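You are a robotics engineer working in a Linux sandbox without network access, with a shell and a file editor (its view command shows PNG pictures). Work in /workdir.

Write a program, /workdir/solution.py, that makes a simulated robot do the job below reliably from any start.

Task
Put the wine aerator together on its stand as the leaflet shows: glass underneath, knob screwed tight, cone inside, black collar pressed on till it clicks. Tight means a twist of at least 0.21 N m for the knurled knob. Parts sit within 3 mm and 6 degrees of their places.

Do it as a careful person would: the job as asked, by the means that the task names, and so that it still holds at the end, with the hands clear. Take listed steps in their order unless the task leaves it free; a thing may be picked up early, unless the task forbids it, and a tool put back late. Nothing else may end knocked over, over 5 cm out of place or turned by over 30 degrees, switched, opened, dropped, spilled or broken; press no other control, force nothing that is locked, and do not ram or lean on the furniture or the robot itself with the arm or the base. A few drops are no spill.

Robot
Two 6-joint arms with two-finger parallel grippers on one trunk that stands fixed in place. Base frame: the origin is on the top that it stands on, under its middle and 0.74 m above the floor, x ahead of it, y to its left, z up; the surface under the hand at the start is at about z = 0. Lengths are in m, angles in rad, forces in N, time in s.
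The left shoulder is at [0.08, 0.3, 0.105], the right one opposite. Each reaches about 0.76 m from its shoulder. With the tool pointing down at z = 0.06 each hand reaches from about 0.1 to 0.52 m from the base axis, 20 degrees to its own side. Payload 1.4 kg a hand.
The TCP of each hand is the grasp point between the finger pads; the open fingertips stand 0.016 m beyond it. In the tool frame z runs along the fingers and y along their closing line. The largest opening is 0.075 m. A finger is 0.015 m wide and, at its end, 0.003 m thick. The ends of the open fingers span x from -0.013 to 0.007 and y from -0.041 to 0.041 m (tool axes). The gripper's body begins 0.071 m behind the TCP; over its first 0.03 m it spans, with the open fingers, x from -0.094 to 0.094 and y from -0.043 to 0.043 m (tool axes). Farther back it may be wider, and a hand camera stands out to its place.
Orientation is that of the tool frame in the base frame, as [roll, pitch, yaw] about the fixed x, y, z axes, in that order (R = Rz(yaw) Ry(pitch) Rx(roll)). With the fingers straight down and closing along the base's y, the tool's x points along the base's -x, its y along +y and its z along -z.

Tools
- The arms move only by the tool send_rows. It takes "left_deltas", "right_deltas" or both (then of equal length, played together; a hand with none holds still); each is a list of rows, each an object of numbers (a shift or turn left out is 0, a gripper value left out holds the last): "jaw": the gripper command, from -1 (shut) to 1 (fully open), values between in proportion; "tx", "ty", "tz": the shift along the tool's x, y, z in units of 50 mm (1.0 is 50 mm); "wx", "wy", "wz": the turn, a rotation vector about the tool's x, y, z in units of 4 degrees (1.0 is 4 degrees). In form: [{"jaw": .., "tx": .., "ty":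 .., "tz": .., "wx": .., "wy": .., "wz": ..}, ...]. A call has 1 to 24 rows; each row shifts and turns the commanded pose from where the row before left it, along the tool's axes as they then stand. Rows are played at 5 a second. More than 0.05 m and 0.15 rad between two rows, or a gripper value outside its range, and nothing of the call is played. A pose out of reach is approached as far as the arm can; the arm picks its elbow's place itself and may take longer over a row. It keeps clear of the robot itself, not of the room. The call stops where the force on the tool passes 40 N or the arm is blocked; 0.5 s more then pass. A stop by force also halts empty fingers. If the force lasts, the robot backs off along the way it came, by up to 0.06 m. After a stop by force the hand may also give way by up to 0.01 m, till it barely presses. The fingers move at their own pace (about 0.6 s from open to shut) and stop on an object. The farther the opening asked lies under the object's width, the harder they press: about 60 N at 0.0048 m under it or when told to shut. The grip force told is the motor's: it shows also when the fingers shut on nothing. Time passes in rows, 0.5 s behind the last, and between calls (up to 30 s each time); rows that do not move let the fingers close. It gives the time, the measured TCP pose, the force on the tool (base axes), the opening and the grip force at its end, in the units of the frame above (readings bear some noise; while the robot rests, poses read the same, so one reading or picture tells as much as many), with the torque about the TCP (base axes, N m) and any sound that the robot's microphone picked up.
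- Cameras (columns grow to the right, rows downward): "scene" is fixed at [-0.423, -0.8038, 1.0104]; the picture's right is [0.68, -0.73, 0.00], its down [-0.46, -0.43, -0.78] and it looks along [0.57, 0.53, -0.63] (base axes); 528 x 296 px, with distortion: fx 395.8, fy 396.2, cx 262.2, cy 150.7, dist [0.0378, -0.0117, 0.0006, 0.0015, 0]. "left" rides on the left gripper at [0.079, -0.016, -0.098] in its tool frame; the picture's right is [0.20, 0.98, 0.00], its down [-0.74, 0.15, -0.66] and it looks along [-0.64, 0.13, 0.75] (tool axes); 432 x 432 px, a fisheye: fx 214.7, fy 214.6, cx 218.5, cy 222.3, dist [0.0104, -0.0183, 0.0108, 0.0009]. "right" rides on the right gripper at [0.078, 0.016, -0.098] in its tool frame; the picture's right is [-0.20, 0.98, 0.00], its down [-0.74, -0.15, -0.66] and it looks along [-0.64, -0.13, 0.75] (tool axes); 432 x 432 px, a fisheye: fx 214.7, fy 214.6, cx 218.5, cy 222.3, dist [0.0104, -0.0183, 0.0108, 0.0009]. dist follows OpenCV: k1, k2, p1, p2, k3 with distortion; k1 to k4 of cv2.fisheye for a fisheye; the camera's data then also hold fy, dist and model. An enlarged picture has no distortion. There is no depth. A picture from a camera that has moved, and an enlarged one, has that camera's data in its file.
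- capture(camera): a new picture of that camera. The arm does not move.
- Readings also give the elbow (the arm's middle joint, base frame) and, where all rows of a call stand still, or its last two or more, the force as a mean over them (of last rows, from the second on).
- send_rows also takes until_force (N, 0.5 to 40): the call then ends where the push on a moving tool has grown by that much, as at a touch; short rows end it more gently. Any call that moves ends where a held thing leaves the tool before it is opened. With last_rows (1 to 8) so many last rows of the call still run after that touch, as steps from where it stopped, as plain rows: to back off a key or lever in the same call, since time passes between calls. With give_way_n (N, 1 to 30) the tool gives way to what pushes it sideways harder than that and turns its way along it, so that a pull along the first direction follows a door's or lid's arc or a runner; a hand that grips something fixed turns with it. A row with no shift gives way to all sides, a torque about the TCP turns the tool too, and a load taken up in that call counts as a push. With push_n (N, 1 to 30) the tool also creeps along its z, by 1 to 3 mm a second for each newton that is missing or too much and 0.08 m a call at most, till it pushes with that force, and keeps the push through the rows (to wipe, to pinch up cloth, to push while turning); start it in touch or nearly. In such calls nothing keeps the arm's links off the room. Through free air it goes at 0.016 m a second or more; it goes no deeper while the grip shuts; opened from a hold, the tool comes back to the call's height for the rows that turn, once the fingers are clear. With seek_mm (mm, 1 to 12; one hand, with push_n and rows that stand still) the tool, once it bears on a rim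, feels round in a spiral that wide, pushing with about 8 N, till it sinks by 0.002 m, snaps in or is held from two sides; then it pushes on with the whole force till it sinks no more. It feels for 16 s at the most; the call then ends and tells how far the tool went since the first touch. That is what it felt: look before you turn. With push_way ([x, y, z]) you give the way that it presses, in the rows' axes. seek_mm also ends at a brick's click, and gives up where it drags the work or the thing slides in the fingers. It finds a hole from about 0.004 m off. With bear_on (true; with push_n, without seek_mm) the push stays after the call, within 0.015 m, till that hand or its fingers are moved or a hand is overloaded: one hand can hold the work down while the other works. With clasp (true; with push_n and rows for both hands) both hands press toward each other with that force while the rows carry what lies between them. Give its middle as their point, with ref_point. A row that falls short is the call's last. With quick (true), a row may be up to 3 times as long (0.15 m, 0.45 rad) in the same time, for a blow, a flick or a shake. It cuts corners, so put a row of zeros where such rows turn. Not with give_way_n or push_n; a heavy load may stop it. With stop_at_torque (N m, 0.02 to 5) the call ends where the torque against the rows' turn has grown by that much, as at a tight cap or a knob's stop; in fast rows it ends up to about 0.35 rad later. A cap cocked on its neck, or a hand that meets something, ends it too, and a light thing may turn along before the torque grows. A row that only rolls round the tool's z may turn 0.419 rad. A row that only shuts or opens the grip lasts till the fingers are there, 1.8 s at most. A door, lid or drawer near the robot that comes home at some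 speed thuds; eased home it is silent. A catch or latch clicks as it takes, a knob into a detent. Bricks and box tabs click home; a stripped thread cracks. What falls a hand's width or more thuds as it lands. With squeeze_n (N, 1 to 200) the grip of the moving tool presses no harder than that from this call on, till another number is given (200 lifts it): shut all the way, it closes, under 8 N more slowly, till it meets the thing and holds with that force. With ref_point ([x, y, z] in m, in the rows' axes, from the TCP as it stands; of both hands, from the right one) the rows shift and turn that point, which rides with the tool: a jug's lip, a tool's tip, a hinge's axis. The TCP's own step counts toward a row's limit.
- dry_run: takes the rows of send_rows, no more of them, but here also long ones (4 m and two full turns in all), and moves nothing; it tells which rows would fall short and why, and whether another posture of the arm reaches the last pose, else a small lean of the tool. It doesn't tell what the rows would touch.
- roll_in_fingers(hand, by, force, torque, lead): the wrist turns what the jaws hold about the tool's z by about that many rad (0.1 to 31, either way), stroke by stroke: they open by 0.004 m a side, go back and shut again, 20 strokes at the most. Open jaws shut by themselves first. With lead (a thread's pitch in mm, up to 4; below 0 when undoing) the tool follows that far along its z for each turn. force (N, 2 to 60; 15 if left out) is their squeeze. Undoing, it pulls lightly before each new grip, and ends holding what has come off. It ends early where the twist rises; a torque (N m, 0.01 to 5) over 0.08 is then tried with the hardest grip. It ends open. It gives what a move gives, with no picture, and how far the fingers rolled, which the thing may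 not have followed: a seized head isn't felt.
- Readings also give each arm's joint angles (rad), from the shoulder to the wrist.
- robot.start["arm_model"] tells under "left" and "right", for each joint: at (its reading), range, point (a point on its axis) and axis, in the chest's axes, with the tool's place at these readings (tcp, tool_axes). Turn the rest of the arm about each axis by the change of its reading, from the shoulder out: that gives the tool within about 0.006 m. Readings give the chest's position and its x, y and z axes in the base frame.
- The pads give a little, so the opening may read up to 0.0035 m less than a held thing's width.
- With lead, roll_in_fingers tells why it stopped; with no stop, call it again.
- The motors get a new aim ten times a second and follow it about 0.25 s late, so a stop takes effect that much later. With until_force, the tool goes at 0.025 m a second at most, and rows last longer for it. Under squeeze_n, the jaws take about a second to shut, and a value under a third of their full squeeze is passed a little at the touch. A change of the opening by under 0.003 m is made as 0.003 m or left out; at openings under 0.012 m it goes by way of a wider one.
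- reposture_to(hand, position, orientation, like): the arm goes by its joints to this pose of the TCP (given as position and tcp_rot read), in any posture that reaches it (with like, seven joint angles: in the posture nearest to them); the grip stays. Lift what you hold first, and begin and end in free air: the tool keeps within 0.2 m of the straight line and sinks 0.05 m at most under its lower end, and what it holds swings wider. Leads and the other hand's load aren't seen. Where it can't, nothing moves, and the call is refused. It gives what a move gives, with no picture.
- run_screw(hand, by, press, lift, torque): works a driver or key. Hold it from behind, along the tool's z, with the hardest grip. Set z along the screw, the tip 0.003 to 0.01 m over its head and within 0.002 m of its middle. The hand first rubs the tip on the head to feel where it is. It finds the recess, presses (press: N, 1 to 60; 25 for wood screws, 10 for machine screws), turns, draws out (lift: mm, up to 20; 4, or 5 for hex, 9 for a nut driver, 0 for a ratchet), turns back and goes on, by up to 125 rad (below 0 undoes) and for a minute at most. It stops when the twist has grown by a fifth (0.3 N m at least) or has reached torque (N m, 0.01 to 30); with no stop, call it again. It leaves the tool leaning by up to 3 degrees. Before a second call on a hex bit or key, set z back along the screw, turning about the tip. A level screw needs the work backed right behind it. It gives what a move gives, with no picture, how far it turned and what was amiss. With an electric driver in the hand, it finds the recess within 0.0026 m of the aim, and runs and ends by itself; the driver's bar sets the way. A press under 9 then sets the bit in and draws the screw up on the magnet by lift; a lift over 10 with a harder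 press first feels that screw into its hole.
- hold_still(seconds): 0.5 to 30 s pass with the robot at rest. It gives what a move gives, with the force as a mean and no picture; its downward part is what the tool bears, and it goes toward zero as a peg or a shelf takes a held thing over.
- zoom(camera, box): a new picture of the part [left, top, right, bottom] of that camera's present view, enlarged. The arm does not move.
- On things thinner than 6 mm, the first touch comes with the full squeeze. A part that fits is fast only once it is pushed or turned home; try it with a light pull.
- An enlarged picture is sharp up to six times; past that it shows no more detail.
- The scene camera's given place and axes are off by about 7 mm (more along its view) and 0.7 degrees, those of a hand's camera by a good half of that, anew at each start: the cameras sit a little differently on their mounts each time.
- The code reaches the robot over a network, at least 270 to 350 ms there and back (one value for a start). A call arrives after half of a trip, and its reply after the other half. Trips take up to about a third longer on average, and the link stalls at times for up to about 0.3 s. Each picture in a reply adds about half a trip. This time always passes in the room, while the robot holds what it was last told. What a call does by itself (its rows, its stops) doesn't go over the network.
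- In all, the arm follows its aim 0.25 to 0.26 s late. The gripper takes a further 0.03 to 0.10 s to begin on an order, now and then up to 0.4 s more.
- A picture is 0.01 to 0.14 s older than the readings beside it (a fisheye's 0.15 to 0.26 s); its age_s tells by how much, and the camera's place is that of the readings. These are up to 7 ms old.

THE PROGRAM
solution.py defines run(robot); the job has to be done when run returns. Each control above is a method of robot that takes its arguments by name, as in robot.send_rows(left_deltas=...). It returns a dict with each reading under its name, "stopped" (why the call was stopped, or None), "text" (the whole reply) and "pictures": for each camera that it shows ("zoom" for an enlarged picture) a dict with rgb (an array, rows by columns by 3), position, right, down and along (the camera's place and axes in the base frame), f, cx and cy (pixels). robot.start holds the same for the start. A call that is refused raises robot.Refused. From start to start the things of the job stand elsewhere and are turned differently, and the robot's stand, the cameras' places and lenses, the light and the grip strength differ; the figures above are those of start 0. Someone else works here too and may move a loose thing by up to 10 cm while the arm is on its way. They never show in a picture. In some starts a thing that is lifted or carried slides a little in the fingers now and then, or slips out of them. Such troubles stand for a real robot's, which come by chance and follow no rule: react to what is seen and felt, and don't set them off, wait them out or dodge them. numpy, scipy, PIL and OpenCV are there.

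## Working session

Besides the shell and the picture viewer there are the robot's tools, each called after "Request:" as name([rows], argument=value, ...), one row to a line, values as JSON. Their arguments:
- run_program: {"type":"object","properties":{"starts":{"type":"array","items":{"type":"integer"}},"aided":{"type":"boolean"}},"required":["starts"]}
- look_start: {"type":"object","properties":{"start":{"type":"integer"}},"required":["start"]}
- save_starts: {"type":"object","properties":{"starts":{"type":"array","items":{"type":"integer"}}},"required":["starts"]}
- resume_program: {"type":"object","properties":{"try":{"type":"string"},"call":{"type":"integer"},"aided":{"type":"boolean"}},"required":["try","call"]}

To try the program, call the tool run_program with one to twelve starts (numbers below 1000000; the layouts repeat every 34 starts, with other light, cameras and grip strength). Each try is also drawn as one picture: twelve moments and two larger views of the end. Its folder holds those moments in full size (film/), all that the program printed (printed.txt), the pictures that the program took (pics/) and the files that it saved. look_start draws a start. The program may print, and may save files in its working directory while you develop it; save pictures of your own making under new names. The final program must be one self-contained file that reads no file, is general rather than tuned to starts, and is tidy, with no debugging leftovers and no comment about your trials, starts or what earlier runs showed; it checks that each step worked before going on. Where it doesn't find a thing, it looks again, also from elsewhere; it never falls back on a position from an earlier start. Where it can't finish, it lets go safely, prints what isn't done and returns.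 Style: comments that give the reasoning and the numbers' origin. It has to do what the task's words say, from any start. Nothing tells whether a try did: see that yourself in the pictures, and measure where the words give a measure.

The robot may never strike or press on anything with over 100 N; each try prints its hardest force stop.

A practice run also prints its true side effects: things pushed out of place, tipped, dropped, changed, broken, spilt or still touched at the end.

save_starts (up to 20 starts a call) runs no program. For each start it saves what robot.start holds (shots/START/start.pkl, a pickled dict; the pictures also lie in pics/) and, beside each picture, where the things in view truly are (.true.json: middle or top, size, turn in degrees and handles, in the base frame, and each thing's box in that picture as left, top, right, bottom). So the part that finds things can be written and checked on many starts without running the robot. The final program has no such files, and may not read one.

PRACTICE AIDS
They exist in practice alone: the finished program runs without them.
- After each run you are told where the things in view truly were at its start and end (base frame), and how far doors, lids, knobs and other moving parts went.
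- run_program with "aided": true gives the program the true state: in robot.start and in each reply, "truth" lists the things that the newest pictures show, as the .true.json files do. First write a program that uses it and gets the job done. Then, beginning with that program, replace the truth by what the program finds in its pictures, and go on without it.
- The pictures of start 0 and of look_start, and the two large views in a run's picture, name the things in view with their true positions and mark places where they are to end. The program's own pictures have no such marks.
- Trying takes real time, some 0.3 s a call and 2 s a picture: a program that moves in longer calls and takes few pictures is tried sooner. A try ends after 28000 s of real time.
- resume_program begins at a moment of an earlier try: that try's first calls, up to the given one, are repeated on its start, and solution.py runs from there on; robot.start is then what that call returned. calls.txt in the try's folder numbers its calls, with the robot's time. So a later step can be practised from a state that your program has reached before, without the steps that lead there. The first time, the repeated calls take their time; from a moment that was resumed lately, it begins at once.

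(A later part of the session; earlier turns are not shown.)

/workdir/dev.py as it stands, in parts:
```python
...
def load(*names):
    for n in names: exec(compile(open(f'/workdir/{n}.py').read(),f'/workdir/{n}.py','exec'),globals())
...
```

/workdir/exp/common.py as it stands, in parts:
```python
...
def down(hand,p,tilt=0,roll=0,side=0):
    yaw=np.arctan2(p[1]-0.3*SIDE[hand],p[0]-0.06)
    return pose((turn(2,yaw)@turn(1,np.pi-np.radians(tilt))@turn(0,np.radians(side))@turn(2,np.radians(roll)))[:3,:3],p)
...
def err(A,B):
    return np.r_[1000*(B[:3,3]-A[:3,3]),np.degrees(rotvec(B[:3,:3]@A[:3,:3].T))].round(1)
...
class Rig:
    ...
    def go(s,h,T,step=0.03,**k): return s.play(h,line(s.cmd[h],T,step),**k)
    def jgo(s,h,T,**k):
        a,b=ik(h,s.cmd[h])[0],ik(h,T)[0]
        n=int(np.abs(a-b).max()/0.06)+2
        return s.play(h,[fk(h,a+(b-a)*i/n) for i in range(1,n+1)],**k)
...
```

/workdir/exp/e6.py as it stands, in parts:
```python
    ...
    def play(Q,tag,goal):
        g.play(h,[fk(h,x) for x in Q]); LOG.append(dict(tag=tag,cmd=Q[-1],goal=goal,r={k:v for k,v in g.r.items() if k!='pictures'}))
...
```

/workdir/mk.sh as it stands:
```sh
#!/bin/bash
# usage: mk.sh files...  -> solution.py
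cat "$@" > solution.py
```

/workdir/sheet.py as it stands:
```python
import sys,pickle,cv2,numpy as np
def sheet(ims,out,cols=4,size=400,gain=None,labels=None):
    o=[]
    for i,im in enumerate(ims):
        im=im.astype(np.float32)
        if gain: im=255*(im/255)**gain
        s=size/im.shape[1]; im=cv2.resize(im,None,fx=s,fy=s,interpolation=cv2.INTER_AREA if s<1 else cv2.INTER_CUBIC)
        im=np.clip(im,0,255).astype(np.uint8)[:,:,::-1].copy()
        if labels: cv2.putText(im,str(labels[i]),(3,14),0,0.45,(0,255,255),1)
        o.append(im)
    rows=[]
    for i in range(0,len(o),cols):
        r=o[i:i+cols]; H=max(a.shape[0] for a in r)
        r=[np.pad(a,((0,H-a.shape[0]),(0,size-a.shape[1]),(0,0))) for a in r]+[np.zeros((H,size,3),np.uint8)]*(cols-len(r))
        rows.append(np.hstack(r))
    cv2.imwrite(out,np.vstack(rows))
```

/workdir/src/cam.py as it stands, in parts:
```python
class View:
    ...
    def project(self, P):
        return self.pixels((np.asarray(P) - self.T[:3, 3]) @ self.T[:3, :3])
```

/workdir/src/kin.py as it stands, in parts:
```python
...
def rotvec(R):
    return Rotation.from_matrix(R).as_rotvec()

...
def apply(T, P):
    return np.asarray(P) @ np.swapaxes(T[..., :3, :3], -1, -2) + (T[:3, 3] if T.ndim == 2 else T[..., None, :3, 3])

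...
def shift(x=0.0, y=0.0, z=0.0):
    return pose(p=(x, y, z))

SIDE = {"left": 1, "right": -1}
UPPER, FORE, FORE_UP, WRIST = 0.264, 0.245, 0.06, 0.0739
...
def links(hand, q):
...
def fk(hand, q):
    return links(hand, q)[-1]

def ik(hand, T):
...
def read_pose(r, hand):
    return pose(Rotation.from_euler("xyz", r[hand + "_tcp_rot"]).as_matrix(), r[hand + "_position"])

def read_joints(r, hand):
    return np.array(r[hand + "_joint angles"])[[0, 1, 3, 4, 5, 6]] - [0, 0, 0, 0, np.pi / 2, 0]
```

```bash
cd /workdir && cat src/fit.py exp/common.py exp/e6.py t6.py dev.py
```

```text
def soft_picture(view):
    if not hasattr(view, "soft"):
        a = np.sqrt(view.rgb.astype(np.float32) + 12)
        a = a @ np.float32([[1 / 3, 0.8, 0.4], [1 / 3, 0, -0.8], [1 / 3, -0.8, 0.4]])
        a[..., 0], a[..., 1:] = cv2.GaussianBlur(a[..., 0], (0, 0), 0.7), cv2.GaussianBlur(a[..., 1:], (0, 0), 1.2)
        view.soft = a
        view.gy, view.gx = np.gradient(a, axis=(0, 1))
        view.grain = max(0.012, float(np.percentile(np.linalg.norm(view.gx, axis=2)[view.rgb.max(2) > 25], 50)))
    return view.soft


def outline(view, shape, T, others=(), px=4.0):
    """The edge points of a shape at pose T that the view can see."""
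    eye = apply(inv(T), view.T[:3, 3])
    E = shape.edges(eye, px * np.linalg.norm(eye - shape.middle) / view.f[0])
    u = view.project(apply(T, E[:, :3]))
    E = E[(E[:, 6] > 0) & (u > 3).all(1) & (u < view.size - 4).all(1)]
    if not shape.clear:
        E = E[~shape.hides(E[:, :3], eye)]
    for other, To, slack in others:
        if not other.clear:
            back = inv(To)
            E = E[~other.hides(apply(back @ T, E[:, :3]), apply(back, view.T[:3, 3]), slack)]
    return E


def in_picture(view, T, E):
    P = apply(T, E[:, :3])
    u = view.project(P)
    t = unit(view.project(P + 1e-4 * E[:, 3:6] @ T[:3, :3].T) - u)
    return P, u, t[:, ::-1] * [-1, 1]


def contrast(view, u, n, offsets):
    """How strongly the picture changes across the edge at each offset, from 0 to 1."""
    soft_picture(view)
    at = (u[:, None, None] + offsets[:, None, None] * n[:, None, None] + np.array([-1.5, 0, 1.5])[:, None] * (n[:, ::-1] * [-1, 1])[:, None, None])
    at = at.astype(np.float32).reshape(len(u), -1, 2)
    gx, gy = (cv2.remap(g, at, None, cv2.INTER_LINEAR).reshape(len(u), -1, 3, 3).mean(2) for g in (view.gx, view.gy))
    nx, ny = n[:, 0, None, None], n[:, 1, None, None]
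    across, along = np.linalg.norm(gx * nx + gy * ny, axis=2), np.linalg.norm(gx * ny - gy * nx, axis=2)
    return across, np.maximum(across - along, 0) ** 2 / (across ** 2 + (3 * view.grain) ** 2)


def nearest_edges(view, u, n, reach):
    s = np.arange(-reach - 1, reach + 1.01, 0.5)
    g, sure = contrast(view, u, n, s)
    a, b, c = g[:, :-2], g[:, 1:-1], g[:, 2:]
    score = np.where((b >= a) & (b > c), sure[:, 1:-1], 0)
    k = (score * np.exp(-(s[1:-1] / reach) ** 2)).argmax(1)
    i = np.arange(len(u))
    a, b, c = a[i, k], b[i, k], c[i, k]
    return s[k + 1] + 0.25 * np.clip((a - c) / np.minimum(a - 2 * b + c, -1e-9), -1, 1), score[i, k]


def nudge(T, x, centre):
    R = rot(x[3:])
    return pose(R, centre + x[:3] - R @ centre) @ T


def refine(view, E, T, info, reaches=(4, 3, 2, 1.5, 1.5), T0=None):
    T0 = T if T0 is None else T0
    for reach in reaches:
        P, u, n = in_picture(view, T, E)
        d, w = nearest_edges(view, u, n, reach)
        Jt = np.stack([((view.project(P + 1e-5 * e) - u) * n).sum(1) / 1e-5 for e in np.eye(3)], 1)
        J = np.c_[Jt, np.cross(P - T[:3, 3], Jt)]
        off = np.r_[T[:3, 3] - T0[:3, 3], rotvec(T[:3, :3] @ T0[:3, :3].T)]
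        x = np.zeros(6)
        for scale in (reach / 2, reach / 3, reach / 3):
            k = w * E[:, 6] / (1 + ((d - J @ x) / scale) ** 2) ** 2
            H = (J.T * k) @ J / 4
            x = np.linalg.solve(H + info, (J.T * k) @ d / 4 - info @ off)
        T = nudge(T, x, T[:3, 3])
    return T, H, float(k.sum() / E[:, 6].sum())


def response_maps(view, spread):
    if not hasattr(view, "maps"):
        view.maps = {}
    if spread not in view.maps:
        soft_picture(view)
        maps = []
        for a in np.arange(12) * np.pi / 12:
            c, s = np.float32(np.cos(a)), np.float32(np.sin(a))
            smear = np.zeros((7, 7), np.float32)
            for t in np.linspace(-2.4, 2.4, 9):
                smear[int(round(3 + t * c)), int(round(3 - t * s))] += 1 / 9
            g = cv2.filter2D(np.dstack([view.gx * c + view.gy * s, view.gx * s - view.gy * c]), -1, smear) ** 2
            across, along = np.sqrt(g[..., 0] + g[..., 1] + g[..., 2]), np.sqrt(g[..., 3] + g[..., 4] + g[..., 5])
            m = np.maximum(across - along, 0) ** 2 / (across ** 2 + np.float32(2.5 * view.grain) ** 2)
            maps.append(cv2.GaussianBlur(m, (0, 0), spread) - 0.7 * cv2.GaussianBlur(m, (0, 0), spread + 5))
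        view.maps[spread] = np.array(maps)
    return view.maps[spread]


def slide(view, E, T, reach, spread=1.0):
    """Score of the outline for each shift within reach pixels."""
    _, u, n = in_picture(view, T, E)
    maps = response_maps(view, spread)
    bins = np.round(np.arctan2(n[:, 1], n[:, 0]) * 12 / np.pi).astype(int) % 12
    total = np.zeros((2 * reach + 1, 2 * reach + 1), np.float32)
    for (x, y), b, w in zip(np.round(u).astype(int) - reach, bins, E[:, 6].astype(np.float32)):
        part = maps[b, max(y, 0):max(y + 2 * reach + 1, 0), max(x, 0):max(x + 2 * reach + 1, 0)]
        total[max(-y, 0):max(-y, 0) + part.shape[0], max(-x, 0):max(-x, 0) + part.shape[1]] += w * part
    return total / E[:, 6].sum()


def locate(view, shape, T0, cov, others=(), tries=40, keep=4):
    """Fit a shape whose pose is T0 with covariance cov (shift, then turn about its origin)."""
    E = outline(view, shape, T0, others)
    if len(E) < 20:
        return T0, np.zeros((6, 6)), 0.0
    info = np.linalg.inv(cov)
    mid = E[:, :3].mean(0)
    centre = view.project(apply(T0, mid))
    J = np.stack([(view.project(apply(nudge(T0, 1e-5 * e, T0[:3, 3]), mid)) - centre) / 1e-5 for e in np.eye(6)], 1)
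    S = J @ cov @ J.T + np.eye(2)
    gain = cov @ J.T @ np.linalg.inv(S)
    reach = int(min(3.5 * np.sqrt(np.linalg.eigvalsh(S)[-1]), 130))
    grid = np.stack(np.meshgrid(*[np.arange(-reach, reach + 1)] * 2), -1)
    far = 0.002 * ((grid @ np.linalg.inv(S)) * grid).sum(-1)
    few = E[::max(1, len(E) // 130)]
    rng = np.random.default_rng(0)
    draws = rng.multivariate_normal(np.zeros(6), 1.4 * (cov - gain @ J @ cov), tries, check_valid="ignore")
    draws[0] = 0
    found = []
    for x in draws:
        score = slide(view, few, nudge(T0, x, T0[:3, 3]), reach, 1.6) - far
        k = np.unravel_index(score.argmax(), score.shape)
        T = nudge(T0, x + gain @ grid[k], T0[:3, 3])
        found.append((score[k], T))
    found.sort(key=lambda f: -f[0])
    best = None
    for _, T in found[:keep]:
        T = refine(view, E, T, info, (5, 4, 3, 2, 2, 1.5), T0)[0]
        T, H, q = refine(view, E, T, info, (1.5,), T0)
        if best is None or q > best[0]:
            best = q, T
    E = outline(view, shape, best[1], others, 3.0)
    if len(E) < 20:
        return T0, np.zeros((6, 6)), 0.0
    return refine(view, E, best[1], info, (2, 1.5, 1.5), T0)
np.set_printoptions(precision=4,suppress=True,linewidth=170)
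def down(hand,p,tilt=0,roll=0,side=0):
    yaw=np.arctan2(p[1]-0.3*SIDE[hand],p[0]-0.06)
    return pose((turn(2,yaw)@turn(1,np.pi-np.radians(tilt))@turn(0,np.radians(side))@turn(2,np.radians(roll)))[:3,:3],p)
def row(A,B):
    D=inv(A)@B; t=D[:3,3]/0.05; w=rotvec(D[:3,:3])/np.radians(4)
    return dict(zip(('tx','ty','tz','wx','wy','wz'),map(float,[*t,*w])))
def line(A,B,step=0.03,astep=0.12):
    w=rotvec(A[:3,:3].T@B[:3,:3]); d=B[:3,3]-A[:3,3]
    n=int(max(1,np.ceil(np.linalg.norm(d)/step),np.ceil(np.linalg.norm(w)/astep)))
    return [pose(A[:3,:3]@rot(w*k/n),A[:3,3]+d*k/n) for k in range(1,n+1)]
def err(A,B):
    return np.r_[1000*(B[:3,3]-A[:3,3]),np.degrees(rotvec(B[:3,:3]@A[:3,:3].T))].round(1)
SHORT={'slate base':'base','drip dish':'dish','small tasting glass':'glass','square column':'column','wooden arm':'arm','knurled knob':'knob','aerator body':'body','spreader cone':'cone','pouring collar':'collar','sediment sieve':'sieve','wine aerator leaflet':'leaflet'}
def tru(r): return {SHORT.get(t['name'],t['name']):t for t in r['truth']}
class Rig:
    def __init__(s,robot):
        s.robot=robot; s.r=robot.start
        s.cmd={h:read_pose(s.r,h) for h in SIDE}
        s.view={c:View(p) for c,p in s.r['pictures'].items()}
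        s.mount={h:inv(s.cmd[h])@s.view[h].T for h in SIDE}
        s.log=[]
    def play(s,h,P,jaw=None,**k):
        P=[s.cmd[h]]+list(P)
        rows=[row(a,b) for a,b in zip(P,P[1:])]
        if jaw is not None: rows[0]['jaw']=jaw
        for i in range(0,len(rows),24):
            s.r=s.robot.send_rows(**{h+'_deltas':rows[i:i+24]},**k)
            if s.r['stopped']: print('STOP',s.r['stopped']); s.cmd[h]=read_pose(s.r,h); return s.r
        s.cmd[h]=P[-1]
        return s.r
    def go(s,h,T,step=0.03,**k): return s.play(h,line(s.cmd[h],T,step),**k)
    def jgo(s,h,T,**k):
        a,b=ik(h,s.cmd[h])[0],ik(h,T)[0]
        n=int(np.abs(a-b).max()/0.06)+2
        return s.play(h,[fk(h,a+(b-a)*i/n) for i in range(1,n+1)],**k)
    def zoom(s,c,P,rad,tag=''):
        import copy,pickle
        v=copy.copy(s.view[c])
        if c!='scene': v.T=read_pose(s.r,c)@s.mount[c]
        c3=(inv(v.T)@np.r_[P,1])[:3]; w=rad/c3[2]*np.linalg.norm(c3)/c3[2]; x,y=c3[:2]/c3[2]; t=np.linspace(-w,w,9); o=np.ones(9)
        e=[v.pixels(np.stack(k,-1)) for k in ((o*(x-w),y+t,o),(x+t,o*(y-w),o),(o*(x+w),y+t,o),(x+t,o*(y+w),o))]
        box=[max(0,e[0][:,0].max()),max(0,e[1][:,1].max()),min(v.size[0],e[2][:,0].min()),min(v.size[1],e[3][:,1].min())]
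        try: r=s.robot.zoom(camera=c,box=[float(b) for b in box])
        except s.robot.Refused as e: print('refused',e); return
        s.log.append(dict(tag=tag,cam=c,pic=r['pictures']['zoom'],r={k:v for k,v in s.r.items() if k!='pictures'},truth=r.get('truth')))
        return r
    def cap(s,c,tag=''):
        r=s.robot.capture(camera=c)
        s.log.append(dict(tag=tag,cam=c,pic=r['pictures'][c],r={k:v for k,v in s.r.items() if k!='pictures'},truth=r.get('truth')))
        return r
    def save(s):
        import pickle; pickle.dump(s.log,open('log.pkl','wb'))
def run(robot):
    import pickle
    g=Rig(robot); h='right'; LOG=[]
    band=np.array([.006,.013,.016,.014,.007,.007]); rng=np.random.default_rng(1)
    def q(): return (read_joints(g.r,h)+ik(h,read_pose(g.r,h))[0])/2
    def play(Q,tag,goal):
        g.play(h,[fk(h,x) for x in Q]); LOG.append(dict(tag=tag,cmd=Q[-1],goal=goal,r={k:v for k,v in g.r.items() if k!='pictures'}))
    for p,t in (((.33,-.2,.2),30),((.5,-.2,.15),30)):
        T=down(h,p,t,20); g.jgo(h,T)
        for j in range(6):
            q0=ik(h,T)[0]
            for s in (1,-1):
                for k in (1,2,3):
                    c=q0+s*k*0.014*np.eye(6)[j]; play([c],'ramp%d'%j,c)
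        for i in range(8):
            goal=ik(h,shift(*rng.normal(0,.003,3))@T)[0]; c=ik(h,g.cmd[h])[0]
            for it in range(3):
                e=goal-q(); c=np.where(abs(e)>0.001,goal+np.sign(e)*band,c) if it==0 else np.where(abs(e)>0.0012,np.where(np.sign(c-q())==np.sign(e),c+e,goal+np.sign(e)*band*0.8),c)
                play([c,c],'ff%d'%it,goal)
        for rep,n in ((1,12),(2,8)):
          for i in range(6):
            goal=ik(h,shift(*rng.normal(0,.003,3))@T)[0]
            play([goal+band*a*(-1)**k for k,a in enumerate(np.linspace(2.0 if rep==1 else 1.6,0.5,n)) for _ in range(rep)]+[goal],'dither%d'%rep,goal)
            play([goal],'rest%d'%rep,goal)
            r=g.zoom(h,np.array(p)+[0,0,-.1],0.03) if i<2 and rep==1 else None
            if r: LOG[-1]['cam']=View(r['pictures']['zoom']).T
    pickle.dump(LOG,open('log.pkl','wb'))
from dev import *
import glob
h='right'
def jac(q):
    T=fk(h,q); return np.stack([np.r_[(fk(h,q+1e-6*e)-T)[:3,3],rotvec(fk(h,q+1e-6*e)[:3,:3]@T[:3,:3].T)]/1e-6 for e in np.eye(6)],1)
for run in sorted(glob.glob('runs/012*')):
    L=pickle.load(open(run+'/log.pkl','rb')); print(run)
    for l in L:
        l['q']=(read_joints(l['r'],h)+ik(h,read_pose(l['r'],h))[0])/2; l['tau']=jac(l['q']).T@np.r_[l['r'][h+'_wrist_force'],l['r'][h+'_wrist_torque']]
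    print(' noise joints-ik',np.std([read_joints(l['r'],h)-ik(h,read_pose(l['r'],h))[0] for l in L],0))
    for j in range(6): print(' ramp',j,np.round([1000*(l['cmd']-l['q'])[j] for l in L if l['tag']=='ramp%d'%j]))
    X=np.array([l['cmd']-l['q'] for l in L]); Y=np.array([l['tau'] for l in L])
    print(' K',[np.polyfit(X[:,j],Y[:,j],1).round(2) for j in range(6)],[np.std(Y[:,j]-np.polyval(np.polyfit(X[:,j],Y[:,j],1),X[:,j])).round(2) for j in range(6)])
    for t in ('ff0','ff1','ff2','dither1','rest1','dither2','rest2'):
        E=np.array([err(fk(h,l['goal']),fk(h,l['q'])) for l in L if l['tag']==t]); print(' ',t,E.mean(0).round(2),E.std(0).round(2))
import sys,pickle,os
from sheet import sheet
def load(*names):
    for n in names: exec(compile(open(f'/workdir/{n}.py').read(),f'/workdir/{n}.py','exec'),globals())
load('src/kin','src/cam','exp/common')
def rect(v,T,xr,yr,ppm=5,grid=10,gamma=0.7):
    """picture of the plane z=0 of frame T, x right, y up, in mm"""
    xs=np.arange(xr[0],xr[1],1/ppm); ys=np.arange(yr[1],yr[0],-1/ppm)
    X,Y=np.meshgrid(xs,ys); u=v.project(apply(T,np.stack([X,Y,0*X],-1).reshape(-1,3)/1000)).reshape(X.shape+(2,)).astype(np.float32)
    im=cv2.remap(v.rgb,u[...,0],u[...,1],cv2.INTER_CUBIC); im=(255*(im/255)**gamma).astype(np.uint8); o=im.copy()
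    for x in range(int(np.ceil(xr[0]/grid))*grid,int(xr[1]),grid):
        c=int(round((x-xr[0])*ppm)); o[:,c]=(0,255,255); cv2.putText(im,str(x),(c+2,12),0,0.4,(0,0,255),1); cv2.putText(o,str(x),(c+2,12),0,0.4,(0,0,255),1)
    for y in range(int(np.ceil(yr[0]/grid+1e-6))*grid,int(yr[1]),grid):
        c=int(round((yr[1]-y)*ppm)); o[c]=(0,255,255); cv2.putText(im,str(y),(0,c-2),0,0.4,(0,0,255),1); cv2.putText(o,str(y),(0,c-2),0,0.4,(0,0,255),1)
    return cv2.addWeighted(im,0.7,o,0.3,0)
load('src/shape','src/parts','src/fit')
def truth_pose(t,name):
    s=PARTS[name]; R=turn(2,np.radians(t['yaw']))
    if name=='column' and t['tilt']>45: R=R@turn(1,-np.pi/2)
    return pose(p=t['centre'])@R@pose(p=-s.middle)
def overlay(v,items,k=2,gamma=0.7,others=()):
    im=cv2.resize((255*(v.rgb/255)**gamma).astype(np.uint8),None,fx=k,fy=k,interpolation=cv2.INTER_CUBIC)
    for i,(s,T) in enumerate(items):
        E=outline(v,s,T,others,3.0); u=(v.project(apply(T,E[:,:3]))+0.5)*k-0.5
        for p in u: cv2.circle(im,(int(p[0]*16),int(p[1]*16)),12,[(0,255,0),(255,0,255),(0,255,255),(255,128,0)][i%4],-1,cv2.LINE_AA,4)
    return im
def cam_cov(v,T,pos=0.004,ang=0.05):
    # uncertainty of a thing's pose that follows from the camera's
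    d=T[:3,3]-v.T[:3,3]; A=np.eye(6); A[:3,3:]=-np.cross(np.eye(3),d)
    return A@np.diag([pos**2]*3+[ang**2]*3)@A.T
```

```bash
cd /workdir && python - <<'E'
s=open('exp/e6.py').read()
s=s.replace("play([goal+band*a*(-1)**k for","play([goal+band*np.array([1,1,-1,1,1,1])*a*(-1)**k for")
s=s.replace("    pickle.dump(LOG,open('log.pkl','wb'))","        pickle.dump(LOG,open('log.pkl','wb'))")
open('exp/e6.py','w').write(s)
E
./mk.sh src/kin.py src/cam.py exp/common.py exp/e6.py; ls runs; cat fing.py
```

```text
002_start1
004_start1
005_start10
006_start30
007_start27
008_start30
009_start13
009_start14
009_start22
009_start3
010_start21
010_start27
010_start28
010_start5
011_start3
012_start32
012_start4
012_start8
from dev import *
V0=np.array([(7,0,16),(7,0,-15),(7,2,-50),(7,2,16),(7,7,-16),(7,23,-50),(-3,0,16),(-45,1.5,-28),(7,4,0)],float)/1000
LN=[(0,1),(1,2),(3,8),(8,4),(4,5),(6,7),(0,3),(0,6)]; CNT=[22,10,12,12,22,36,2,3]
def pts(V,w,eye):
    out=[]
    for s in (1,-1):
        W=(V+[0,w/2,0])*[1,s,1]
        for (a,b),n in zip(LN,CNT):
            t=(np.arange(n)[:,None]+.5)/n; wt=1.0
            inner=s*eye[1]<w/2
            if (a,b) in ((6,7),(0,6)) and (not inner or w<0.02): wt=0
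            if (a,b) in ((0,1),(1,2)) and w<0.005: wt=0
            out.append(np.c_[W[a]+t*(W[b]-W[a]),np.tile(unit(W[b]-W[a]),(n,1)),np.full(n,wt)])
    return np.vstack(out)
class F:
    clear=True; middle=np.zeros(3)
    def __init__(s,V,w): s.V,s.w=V,w
    def edges(s,eye,step): return pts(s.V,s.w,eye)
G=[]
for s in range(40):
    d=pickle.load(open(f'shots/{s}/start.pkl','rb'))
    for h in SIDE: G.append((h,[(d['pictures'][h],d)]))
for run in ('009_start3','009_start22','009_start14'):
    L=pickle.load(open(f'runs/{run}/log.pkl','rb'))
    for h in SIDE: G.append((h,[(l['pic'],l['r']) for l in L if l['tag']=='fingerzoom' and l['cam']==h]))
def vec(T): return np.r_[T[:3,3],rotvec(T[:3,:3])]
def mat(x): return pose(rot(x[3:]),x[:3])
M={h:mat(np.mean([vec(inv(read_pose(g[0][1],h))@View(g[0][0]).T) for hh,g in G if hh==h],0)) for h in SIDE}
for h in SIDE: print(h,vec(M[h]).round(5))
D=[]
for h,g in G:
    vs=[]
    for p,r in g:
        v=View(p); v.T=M[h]; vs.append((v,r[h+'_gripper_width']))
    cov=cam_cov(v,np.eye(4),0.003,0.005)
    T,H,q=locate(vs[0][0],F(V0,vs[0][1]),np.eye(4),cov,tries=20); vs[0][0].maps={}
    D.append(dict(vs=vs,T=T,cov=cov,q=q,h=h))
V=V0.copy(); sig=np.full(V.shape,0.002); sig[:,2]=0.0005; sig[[0,3,6],2]=0.0001; sig=sig.ravel()
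for reach in (5,4,3,3,2,2,1.5,1.5,1.5):
    A=np.diag(1/sig**2); b=-(V-V0).ravel()/sig**2; keep=[]
    for d in D:
        Js,Ks,ds,ks=[],[],[],[]; T=d['T']
        for v,w in d['vs']:
            eye=v.T[:3,3]; E=pts(V,w,eye); u=v.project(apply(T,E[:,:3])); m=(E[:,6]>0)&(u>3).all(1)&(u<v.size-4).all(1)
            W,u,nn=in_picture(v,T,E[m]); dd,ww=nearest_edges(v,u,nn,reach*(1 if v.model else 1.5))
            Jt=np.stack([((v.project(W+1e-5*e)-u)*nn).sum(1)/1e-5 for e in np.eye(3)],1); Js.append(np.c_[Jt,np.cross(W-T[:3,3],Jt)])
            Ks.append(np.stack([((pts(V+1e-6*e.reshape(-1,3),w,eye)[m,:3]-E[m,:3])*Jt).sum(1)/1e-6 for e in np.eye(V.size)],1)); ds.append(dd); ks.append(ww/(1+(dd/(reach/2))**2)**2/8)
        J,K,dd,k=np.vstack(Js),np.vstack(Ks),np.hstack(ds),np.hstack(ks)
        info=np.linalg.inv(d['cov']); Hi=np.linalg.inv((J.T*k)@J+info); g=(J.T*k)@dd-info@vec(T); B=(J.T*k)@K
        A+=(K.T*k)@K-B.T@Hi@B; b+=(K.T*k)@dd-B.T@Hi@g; keep.append((Hi,g,B)); d['q']=8*k.mean()
    dx=np.linalg.solve(A,b); V+=dx.reshape(-1,3)
    for d,(Hi,g,B) in zip(D,keep): d['T']=nudge(d['T'],Hi@(g-B@dx),d['T'][:3,3])
print((V*1000).round(1)); print(np.round([d['q'] for d in D],2))
X=np.array([vec(d['T']) for d in D])*np.r_[[1000]*3,[57.3]*3]; print(X.mean(0),X.std(0),abs(X).max(0))
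for s in (27,21,5,28): print(s,X[2*s].round(1),X[2*s+1].round(1))
sheet([overlay(d['vs'][i][0],[(F(V,d['vs'][i][1]),d['T'])]) for d,i in ((D[-1],1),(D[-2],3),(D[-3],5))],'tmp/a.png',3,520)
```

View /workdir/start0/pics/000_scene.png

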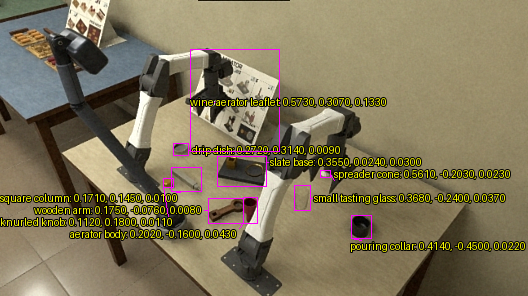

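Request:
run_program(starts=[0,5])

```text
start 0: the program ran to its end; ended at 266 s after 174 calls; force stops 0; side effects: none; picture: runs/013_start0/film.png
truly, at the start (base frame, m): slate base middle [0.355, 0.024, 0.03], turned -62.0 degrees; drip dish middle [0.272, 0.314, 0.009], turned 172.0 degrees; small tasting glass middle [0.368, -0.24, 0.037], turned -19.0 degrees; square column middle [0.171, 0.145, 0.01], turned 90.0 degrees; wooden arm middle [0.175, -0.076, 0.008], turned -15.0 degrees; aerator body middle [0.202, -0.16, 0.043], turned -178.0 degrees; spreader cone middle [0.561, -0.203, 0.023], turned 127.0 degrees; sediment sieve middle [0.348, -0.128, 0.012], turned 177.0 degrees; knurled knob middle [0.112, 0.18, 0.011], turned -41.0 degrees; pouring collar middle [0.414, -0.45, 0.022], turned -85.0 degrees; wine aerator leaflet middle [0.573, 0.307, 0.133], turned -91.0 degrees
truly, at the end (base frame, m): slate base middle [0.355, 0.024, 0.03], turned -62.0 degrees; drip dish middle [0.272, 0.314, 0.009], turned 172.0 degrees; small tasting glass middle [0.368, -0.24, 0.037], turned -19.0 degrees; square column middle [0.171, 0.145, 0.01], turned 90.0 degrees; wooden arm middle [0.175, -0.076, 0.008], turned -15.0 degrees; aerator body middle [0.202, -0.16, 0.043], turned -178.0 degrees; spreader cone middle [0.561, -0.203, 0.023], turned 127.0 degrees; sediment sieve middle [0.348, -0.128, 0.012], turned 177.0 degrees; knurled knob middle [0.112, 0.18, 0.011], turned -41.0 degrees; pouring collar middle [0.414, -0.45, 0.022], turned -85.0 degrees; wine aerator leaflet middle [0.573, 0.307, 0.133], turned -91.0 degrees

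start 5: the program ran to its end; ended at 258 s after 174 calls; force stops 0; side effects: none; picture: runs/013_start5/film.png
truly, at the start (base frame, m): slate base middle [0.319, -0.006, 0.03], turned -1.0 degrees; drip dish middle [0.372, 0.372, 0.009], turned 138.0 degrees; small tasting glass middle [0.434, -0.308, 0.037], turned -79.0 degrees; square column middle [0.256, 0.236, 0.01], turned 87.0 degrees; wooden arm middle [0.066, 0.14, 0.008], turned -177.0 degrees; aerator body middle [0.271, -0.14, 0.043], turned -12.0 degrees; spreader cone middle [0.394, -0.392, 0.023], turned 148.0 degrees; sediment sieve middle [0.2, -0.238, 0.012], turned -145.0 degrees; knurled knob middle [0.131, 0.012, 0.011], turned -49.0 degrees; pouring collar middle [0.359, -0.126, 0.022], turned -87.0 degrees; wine aerator leaflet middle [0.581, 0.33, 0.133], turned -84.0 degrees
truly, at the end (base frame, m): slate base middle [0.319, -0.006, 0.03], turned -1.0 degrees; drip dish middle [0.372, 0.372, 0.009], turned 138.0 degrees; small tasting glass middle [0.434, -0.308, 0.037], turned -79.0 degrees; square column middle [0.256, 0.236, 0.01], turned 87.0 degrees; wooden arm middle [0.066, 0.14, 0.008], turned -177.0 degrees; aerator body middle [0.271, -0.14, 0.043], turned -12.0 degrees; spreader cone middle [0.394, -0.392, 0.023], turned 148.0 degrees; sediment sieve middle [0.2, -0.238, 0.012], turned -145.0 degrees; knurled knob middle [0.131, 0.012, 0.011], turned -49.0 degrees; pouring collar middle [0.359, -0.126, 0.022], turned -87.0 degrees; wine aerator leaflet middle [0.581, 0.33, 0.133], turned -84.0 degrees
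```

```bash
cd /workdir && sed -i 's/runs\/012/runs\/013/' t6.py && python t6.py
```

```text
runs/013_start0
 noise joints-ik [0.0008 0.001  0.0013 0.0012 0.0011 0.001 ]
 ramp 0 [ 2.  6.  4. -2. -2. -5.  6.  6.  5. -4. -4. -2.]
 ramp 1 [  4.   6.   7.  -8.  -8. -11.  14.  14.  16. -23. -22. -17.]
 ramp 2 [  7.  12.  11. -11. -10.  -8.   5.  -4.   3.  -1. -13.  -9.]
 ramp 3 [  7.   6.  12. -11.  -8. -11.  12.  15.  17. -10. -15.  -5.]
 ramp 4 [  5.  10.   8.  -8.  -9.  -7.   6.   8.   8.  -9.  -9. -12.]
 ramp 5 [  6.   7.   6. -13.  -7.  -7.   8.  14.  11.  -2. -10.  -6.]
 K [array([-16.14,   0.  ]), array([-0.94,  0.07]), array([-67.63,  -0.12]), array([7.83, 0.  ]), array([-1.16,  0.01]), array([-4.12, -0.  ])] [np.float64(0.23), np.float64(0.44), np.float64(0.66), np.float64(0.56), np.float64(0.11), np.float64(0.05)]
  ff0 [-0.07 -0.27 -1.74 -0.05  0.18 -0.05] [1.65 1.   1.56 0.15 0.37 0.13]
  ff1 [-0.13  0.09 -0.34  0.01  0.01  0.01] [1.94 0.93 2.36 0.16 0.53 0.12]
  ff2 [ 0.3  -0.03 -0.   -0.    0.02  0.01] [2.15 0.86 2.   0.11 0.51 0.18]
  dither1 [ 0.06 -0.17 -1.63  0.05  0.18  0.04] [0.58 0.58 0.61 0.11 0.11 0.13]
  rest1 [ 0.06 -0.22 -1.63  0.05  0.17  0.03] [0.58 0.56 0.61 0.1  0.11 0.11]
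  dither2 [-0.11 -0.37 -1.98 -0.04  0.27  0.06] [0.69 0.46 1.07 0.11 0.12 0.12]
  rest2 [-0.06 -0.47 -1.92 -0.03  0.26  0.04] [0.68 0.42 1.06 0.11 0.13 0.12]
runs/013_start5
 noise joints-ik [0.0007 0.001  0.0013 0.0013 0.001  0.001 ]
 ramp 0 [ 8.  6.  7. -0. -0. -4.  3.  5.  3.  1. -1. -2.]
 ramp 1 [  6.   5.   6. -15. -15. -15.  13.  12.  16. -24. -21. -19.]
 ramp 2 [  6.  12.  11. -10. -16. -11.   5.   4.   5.  -1.  -4. -11.]
 ramp 3 [  6.   8.   5. -14. -11. -11.   9.   9.   4. -11.  -7. -13.]
 ramp 4 [  8.  14.  13.  -5. -10.  -8.  13.  13.  12.  -8. -12. -11.]
 ramp 5 [  8.  11.  12.  -2. -11. -12.   6.  10.  13.  -4.  -6.  -7.]
 K [array([-28.02,   0.02]), array([-1.79,  0.06]), array([-71.63,   0.28]), array([29.73,  0.09]), array([-1.56,  0.02]), array([-4.41,  0.  ])] [np.float64(0.2), np.float64(0.44), np.float64(0.79), np.float64(0.63), np.float64(0.1), np.float64(0.06)]
  ff0 [ 0.52  0.41 -1.26 -0.05  0.26  0.05] [1.86 1.14 2.65 0.09 0.45 0.12]
  ff1 [ 0.45  0.01 -0.51 -0.    0.08 -0.  ] [0.89 0.99 1.49 0.13 0.21 0.15]
  ff2 [ 0.34  0.16  0.18 -0.01 -0.    0.04] [1.59 1.13 1.96 0.14 0.45 0.21]
  dither1 [ 0.42 -0.27 -1.72 -0.11  0.25  0.09] [0.48 0.37 0.82 0.1  0.16 0.14]
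  rest1 [ 0.45 -0.29 -1.67 -0.1   0.24  0.1 ] [0.5  0.42 0.84 0.09 0.15 0.12]
  dither2 [ 0.48 -0.24 -1.24 -0.11  0.21  0.04] [0.46 0.53 1.42 0.13 0.17 0.09]
  rest2 [ 0.5  -0.31 -1.23 -0.11  0.19  0.05] [0.42 0.47 1.41 0.13 0.18 0.05]
```

```bash
cd /workdir && cat > exp/e7.py <<'E'
def run(robot):
    import pickle
    g=Rig(robot); h='right'; LOG=[]
    band=np.array([.006,.013,-.016,.014,.007,.007])
    def q(): return ik(h,read_pose(g.r,h))[0]
    def play(Q,tag,goal,**k):
        g.play(h,[fk(h,x) for x in Q],**k); LOG.append(dict(tag=tag,cmd=Q[-1],goal=goal,r={k:v for k,v in g.r.items() if k!='pictures'})); pickle.dump(LOG,open('log.pkl','wb'))
    def settle(goal,tag='settle'): play([goal+band*a*(-1)**k for k,a in enumerate(np.linspace(2.0,0.5,12))]+[goal],tag,goal)
    T=down(h,(.47,-.33,.12),30); g.jgo(h,T,jaw=-1); goal=ik(h,T)[0]
    print(robot.dry_run(right_deltas=[{'tz':0.1}])['text'])
    for A in (0,0.7,1.2,1.7,2.2,3):
        o=[]
        for s in (1,-1):
            play([goal+s*3*band]*3+[goal]*2+[goal+band*A*(-1)**k for k in range(10)]+[goal],'const',goal); o.append(q()-goal)
        print(A,'half diff',(1000*(o[0]-o[1])/2*np.sign(band)).round(1),'mean',(500*(o[0]+o[1])).round(1))
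    T=down(h,(.47,-.33,.05),30); g.go(h,T); settle(ik(h,T)[0]); print('hover',err(T,read_pose(g.r,h)))
    way=T[:3,:3].T@[0,0,-1]
    r=robot.send_rows(right_deltas=[dict(zip(('tx','ty','tz'),map(float,way*0.2)))]*6,until_force=6); print(r['text']); print(r['stopped']); T1=read_pose(r,h); print(err(T,T1))
    for F in (10,28):
        r=robot.send_rows(right_deltas=[{'tz':0.0}]*15,push_n=F,push_way=[float(x) for x in way]); print(r['text'][:600]); print(F,err(T,read_pose(r,h)),r[h+'_wrist_force'],r.get(h+'_mean force'))
        r=robot.hold_still(seconds=1); print(' after',err(T,read_pose(r,h)),r[h+'_wrist_force'])
    g.r=r; g.cmd[h]=read_pose(r,h); T2=shift(z=0.04)@g.cmd[h]; g.go(h,T2); settle(ik(h,T2)[0]); print('up',err(T2,read_pose(g.r,h)))
    g.cmd[h]=read_pose(g.r,h)
    T=down(h,(.47,-.33,T1[2,3]),30); g.go(h,T); settle(ik(h,T)[0])
    for d in (4,8,12,16,22,28):
        c=ik(h,shift(z=-d/1000)@T)[0]; play([c]*3,'push',c); print(d,err(T,read_pose(g.r,h)),g.r[h+'_wrist_force'],g.r[h+'_wrist_torque'],(1000*(c-q())).round())
        if g.r['stopped']: break
    c0=ik(h,shift(z=-0.012)@T)[0]
    for j in range(6):
        for s in (1,-1):
            c=c0+s*np.eye(6)[j]*[.02,.02,.02,.04,.05,.05][j]; play([c]*3,'push',c)
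    g.go(h,shift(z=0.05)@T)
E
./mk.sh src/kin.py src/cam.py exp/common.py exp/e7.py
```

```text
(no output)
```

Request:
run_program(starts=[0])

```text
start 0: the program ran to its end; ended at 110 s after 44 calls; force stops 0; side effects: none; picture: runs/014_start0/film.png
truly, at the start (base frame, m): slate base middle [0.355, 0.024, 0.03], turned -62.0 degrees; drip dish middle [0.272, 0.314, 0.009], turned 172.0 degrees; small tasting glass middle [0.368, -0.24, 0.037], turned -19.0 degrees; square column middle [0.171, 0.145, 0.01], turned 90.0 degrees; wooden arm middle [0.175, -0.076, 0.008], turned -15.0 degrees; aerator body middle [0.202, -0.16, 0.043], turned -178.0 degrees; spreader cone middle [0.561, -0.203, 0.023], turned 127.0 degrees; sediment sieve middle [0.348, -0.128, 0.012], turned 177.0 degrees; knurled knob middle [0.112, 0.18, 0.011], turned -41.0 degrees; pouring collar middle [0.414, -0.45, 0.022], turned -85.0 degrees; wine aerator leaflet middle [0.573, 0.307, 0.133], turned -91.0 degrees
truly, at the end (base frame, m): slate base middle [0.355, 0.024, 0.03], turned -62.0 degrees; drip dish middle [0.272, 0.314, 0.009], turned 172.0 degrees; small tasting glass middle [0.368, -0.24, 0.037], turned -19.0 degrees; square column middle [0.171, 0.145, 0.01], turned 90.0 degrees; wooden arm middle [0.175, -0.076, 0.008], turned -15.0 degrees; aerator body middle [0.202, -0.16, 0.043], turned -178.0 degrees; spreader cone middle [0.561, -0.203, 0.023], turned 127.0 degrees; knurled knob middle [0.112, 0.18, 0.011], turned -41.0 degrees; pouring collar middle [0.414, -0.45, 0.022], turned -85.0 degrees; wine aerator leaflet middle [0.573, 0.307, 0.133], turned -91.0 degrees
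(right hand): the force on the tool changed by as much as was asked; the commanded pose now lies on the row's line, as far along as the tool got
stopped in row 5 (right hand): the force on the tool changed by as much as was asked; the commanded pose now lies on the row's line, as far along as the tool got
[  2.3   0.3 -31.4  -0.   -0.5  -0. ]
clock: 64.7
left_position: [0.3994, 0.2939, 0.1154]
left_tcp_rot: [-3.128, -0.003, 3.141]
left_wrist_force: [0.1, 0.2, 0.1]
left_mean force: [0.02, -0.04, 0.13]
left_wrist_torque: [-0.01, 0.01, 0.02]
left_gripper_width: 0.075
left_grasp_force: 0.1
left_joint angles: [0.01, 0.438, 0.0, 1.328, 1.379, 1.557, 0.01]
left_elbow: [0.1923, 0.2989, 0.344]
right_position: [0.4718, -0.3301, 0.0175]
right_tcp_rot: [-3.141, 0.531, 3.068]
right_wrist_force: [-2.1, -0.5, 13.7]
right_mean force: [-1.86, -0.09, 10.09]
right_wrist_torque: [0.02, 0.18, -0.02]
right_gripper_width: 0.0
right_grasp_force: 30.5
righ
10 [  1.8  -0.1 -32.5  -0.1  -0.4  -0. ] [-2.1, -0.5, 13.7] [-1.86, -0.09, 10.09]
 after [  1.8   0.  -32.4  -0.1  -0.4  -0. ] [-2.1, 0.1, 10.6]
clock: 70.4
left_position: [0.3994, 0.2939, 0.1154]
left_tcp_rot: [-3.128, -0.003, 3.141]
left_wrist_force: [-0.7, -0.1, 0.9]
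left_mean force: [0.01, -0.05, 0.01]
left_wrist_torque: [-0.02, 0.01, 0.04]
left_gripper_width: 0.075
left_grasp_force: 0.0
left_joint angles: [0.01, 0.438, 0.0, 1.328, 1.379, 1.557, 0.01]
left_elbow: [0.1923, 0.2989, 0.344]
right_position: [0.4707, -0.3296, 0.0114]
right_tcp_rot: [3.141, 0.546, 3.068]
right_wrist_force: [-11.8, -0.3, 27.8]
right_mean force: [-9.99, 0.34, 25.46]
right_wrist_torque: [0.04, 0.28, 0.06]
right_gripper_width: 0.0
right_grasp_force: 30.9
righ
28 [  0.7   0.4 -38.6  -0.1  -1.3  -0. ] [-11.8, -0.3, 27.8] [-9.99, 0.34, 25.46]
 after [  0.8   0.5 -38.3  -0.1  -1.3  -0. ] [-11.9, -0.3, 29.0]
up [  1.   -0.1 -34.2  -0.3   0.6  -0.2]
4 [ 2.  -0.3 -0.9  0.1 -0.4 -0. ] [-2.0, -0.3, 9.2] [0.0, 0.17, -0.04] [ 1.  2.  8. -4.  1. -1.]
8 [ 2.  -0.6 -1.2  0.1 -0.4 -0. ] [-2.2, -0.1, 11.5] [-0.03, 0.15, 0.0] [  2.   9.  16. -18.   2.   0.]
12 [ 1.9 -0.2 -1.6  0.  -0.6  0.1] [-4.6, 1.3, 14.2] [-0.01, 0.19, -0.02] [  1.  18.  17. -25.   2.   1.]
16 [ 1.9 -0.7 -1.9  0.  -0.7 -0. ] [-5.0, 0.4, 16.2] [-0.02, 0.21, 0.0] [  2.  26.  22. -36.   2.   0.]
22 [ 1.9 -0.3 -2.   0.  -0.9  0.1] [-6.4, 0.0, 18.5] [-0.02, 0.24, -0.02] [  1.  39.  30. -54.   2.   1.]
28 [ 1.7 -0.2 -2.4 -0.  -1.2  0. ] [-8.8, 0.4, 22.5] [0.0, 0.32, 0.01] [  1.  54.  32. -66.   2.   0.]
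```

```bash
cd /workdir && head -12 runs/014_start0/printed.txt | cut -c1-400; grep -n -i "stopped\|note\|commanded" runs/014_start0/printed.txt | cut -c1-300; cat > t7.py <<'E'
from dev import *
h='right'
def jac(q):
    T=fk(h,q); return np.stack([np.r_[(fk(h,q+1e-6*e)-T)[:3,3],rotvec(fk(h,q+1e-6*e)[:3,:3]@T[:3,:3].T)]/1e-6 for e in np.eye(6)],1)
L=[l for l in pickle.load(open('runs/014_start0/log.pkl','rb')) if l['tag']=='push']
for l in L:
    q=ik(h,read_pose(l['r'],h))[0]; tau=jac(q).T@np.r_[l['r'][h+'_mean force'] if h+'_mean force' in l['r'] else l['r'][h+'_wrist_force'],l['r'][h+'_wrist_torque']]
    print((1000*(l['cmd']-q)).round(),tau.round(2),l['r'][h+'_wrist_force'])
E
python t7.py
```

```text
every row is in reach
0 half diff [ 6.3 15.7  9.2  5.5  7.3  4.6] mean [-0.1 -0.8  9.7 -5.3 -0.3 -2.2]
0.7 half diff [ 1.5  3.3 -0.1  0.7  2.   2.6] mean [-0.8  3.3  0.6  0.7  0.2 -1.5]
1.2 half diff [-0.2  2.8  2.8  3.   1.3 -1.5] mean [-0.9 -0.1  4.5 -1.8 -1.9 -0.8]
1.7 half diff [-0.6 -1.4 -3.1  0.8 -1.3  0.3] mean [-2.1  1.4  1.9  0.8 -4.3 -3.9]
2.2 half diff [-0.2 -0.8 -2.4 -1.6  1.  -0.2] mean [-1.5 -3.8  9.6 -7.3 -3.  -4.3]
3 half diff [ 1.3 -0.3 -1.2 -2.5 -0.1  1.6] mean [-2.1 -4.2  9.4 -5.2 -3.6 -5.2]
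hover [-0.4 -0.1 -2.  -0.   0.4 -0.2]
clock: 60.8
left_position: [0.3994, 0.2938, 0.1154]
left_tcp_rot: [-3.128, -0.003, 3.141]
left_wrist_force: [0.5, 0.0, 0.3]
29:stopped in row 5 (right hand): the force on the tool changed by as much as was asked; the commanded pose now lies on the row's line, as far along as the tool got
30:stopped in row 5 (right hand): the force on the tool changed by as much as was asked; the commanded pose now lies on the row's line, as far along as the tool got
[ 1.  2.  8. -4.  1. -1.] [-0.04 -3.24 -2.12 -0.23  0.03  0.03] [-2.0, -0.3, 9.2]
[  2.   9.  16. -18.   2.   0.] [ 0.01 -4.46 -2.88 -0.35  0.03 -0.02] [-2.2, -0.1, 11.5]
[  1.  18.  17. -25.   2.   1.] [-0.17 -5.13 -3.02 -0.17  0.09 -0.01] [-4.6, 1.3, 14.2]
[  2.  26.  22. -36.   2.   0.] [ 0.01 -5.95 -3.33 -0.07  0.02 -0.02] [-5.0, 0.4, 16.2]
[  1.  39.  30. -54.   2.   1.] [-0.   -6.74 -3.64  0.01  0.03  0.  ] [-6.4, 0.0, 18.5]
[  1.  54.  32. -66.   2.   0.] [-0.1  -7.95 -4.11  0.16  0.05 -0.03] [-8.8, 0.4, 22.5]
[ 12.  26.   3.  -8. -10.   2.] [-0.74 -3.65 -0.88  0.84  0.35 -0.07] [-5.3, -0.6, 11.3]
[ -8.  24.   5. -10.  16.   1.] [ 0.67 -3.36 -0.07  1.28 -0.29  0.08] [-9.0, 2.1, 11.5]
[  5.  38.  17. -24.  17.   2.] [-0.45 -4.78 -1.2   1.    0.06 -0.04] [-9.9, 0.0, 14.3]
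[  5.   0.  17. -24.  16.  -0.] [-0.27 -3.5  -2.12 -0.16  0.04  0.  ] [-3.0, 0.0, 9.3]
[  5.  25.  24. -10.  13.   1.] [-0.06 -5.11 -3.16 -0.3  -0.01  0.01] [-3.4, 0.5, 14.1]
[  5.  19.  -4. -23.  13.   1.] [-0.06 -2.94 -0.44  0.95 -0.03 -0.02] [-5.0, -0.2, 10.3]
[ 5. 19. 16. 15. 13.  1.] [-0.04 -4.11 -2.62 -0.3  -0.05  0.01] [-2.8, 0.3, 11.3]
[  5.  19.  16. -62.  13.   1.] [-0.14 -4.34 -1.95  0.35 -0.   -0.02] [-4.1, -0.2, 13.0]
[ -1.  21.  12. -19.  38.   0.] [ 0.42 -4.21 -1.78  0.38 -0.23  0.04] [-4.5, 0.8, 12.2]
[  8.  21.  12. -19. -24.  -0.] [-0.63 -4.18 -2.06  0.2   0.29 -0.03] [-3.7, 0.0, 11.4]
[  8.  21.  11. -17.  13.  15.] [-0.27 -4.69 -2.64 -0.06  0.09 -0.08] [-4.1, -0.8, 12.2]
[  2.  21.  12. -19.  14. -17.] [ 0.01 -4.38 -1.66  0.51 -0.09  0.08] [-5.5, 0.7, 12.7]
```

```bash
cd /workdir
cat > t8.py <<'E'
from dev import *
# overlay of a ball model of the robot on scene pictures
def balls(hand,q):
    a,b,c,d,e=links(hand,q); out=[]
    for T,P,r in ((shift(0.06,0.3*SIDE[hand]),np.linspace([0,0,.02],[0,0,.09],3),.05),(a,np.linspace([0,0,0],[0,0,UPPER],8),.042),(b,np.linspace([-FORE_UP,0,.04],[-FORE_UP,0,FORE],7),.035),(d,np.linspace([0,0,-.03],[0,0,.07],4),.036)):
        out+=[(p,r) for p in apply(T,P)]
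    return out
ims=[]
for s in (0,3,6,22,7,9):
    d=pickle.load(open(f'shots/{s}/start.pkl','rb')); v=View(d['pictures']['scene']); k=2
    im=cv2.resize((255*(v.rgb/255)**.7).astype(np.uint8),None,fx=k,fy=k,interpolation=cv2.INTER_CUBIC)
    B=sum([balls(h,read_joints(d,h)) for h in SIDE],[])+[(p,.03) for p in np.linspace([0,0,0],[-.15,0,.45],8)]
    for p,r in B:
        u=v.project(p); cv2.circle(im,tuple(int(x) for x in u*k),int(k*v.f[0]*r/np.linalg.norm(p-v.T[:3,3])),(0,255,0),1)
    ims.append(im)
sheet(ims,'tmp/a.png',2,800)
E
python t8.py; cat sheet.py
```

```text
import sys,pickle,cv2,numpy as np
def sheet(ims,out,cols=4,size=400,gain=None,labels=None):
    o=[]
    for i,im in enumerate(ims):
        im=im.astype(np.float32)
        if gain: im=255*(im/255)**gain
        s=size/im.shape[1]; im=cv2.resize(im,None,fx=s,fy=s,interpolation=cv2.INTER_AREA if s<1 else cv2.INTER_CUBIC)
        im=np.clip(im,0,255).astype(np.uint8)[:,:,::-1].copy()
        if labels: cv2.putText(im,str(labels[i]),(3,14),0,0.45,(0,255,255),1)
        o.append(im)
    rows=[]
    for i in range(0,len(o),cols):
        r=o[i:i+cols]; H=max(a.shape[0] for a in r)
        r=[np.pad(a,((0,H-a.shape[0]),(0,size-a.shape[1]),(0,0))) for a in r]+[np.zeros((H,size,3),np.uint8)]*(cols-len(r))
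        rows.append(np.hstack(r))
    cv2.imwrite(out,np.vstack(rows))
```

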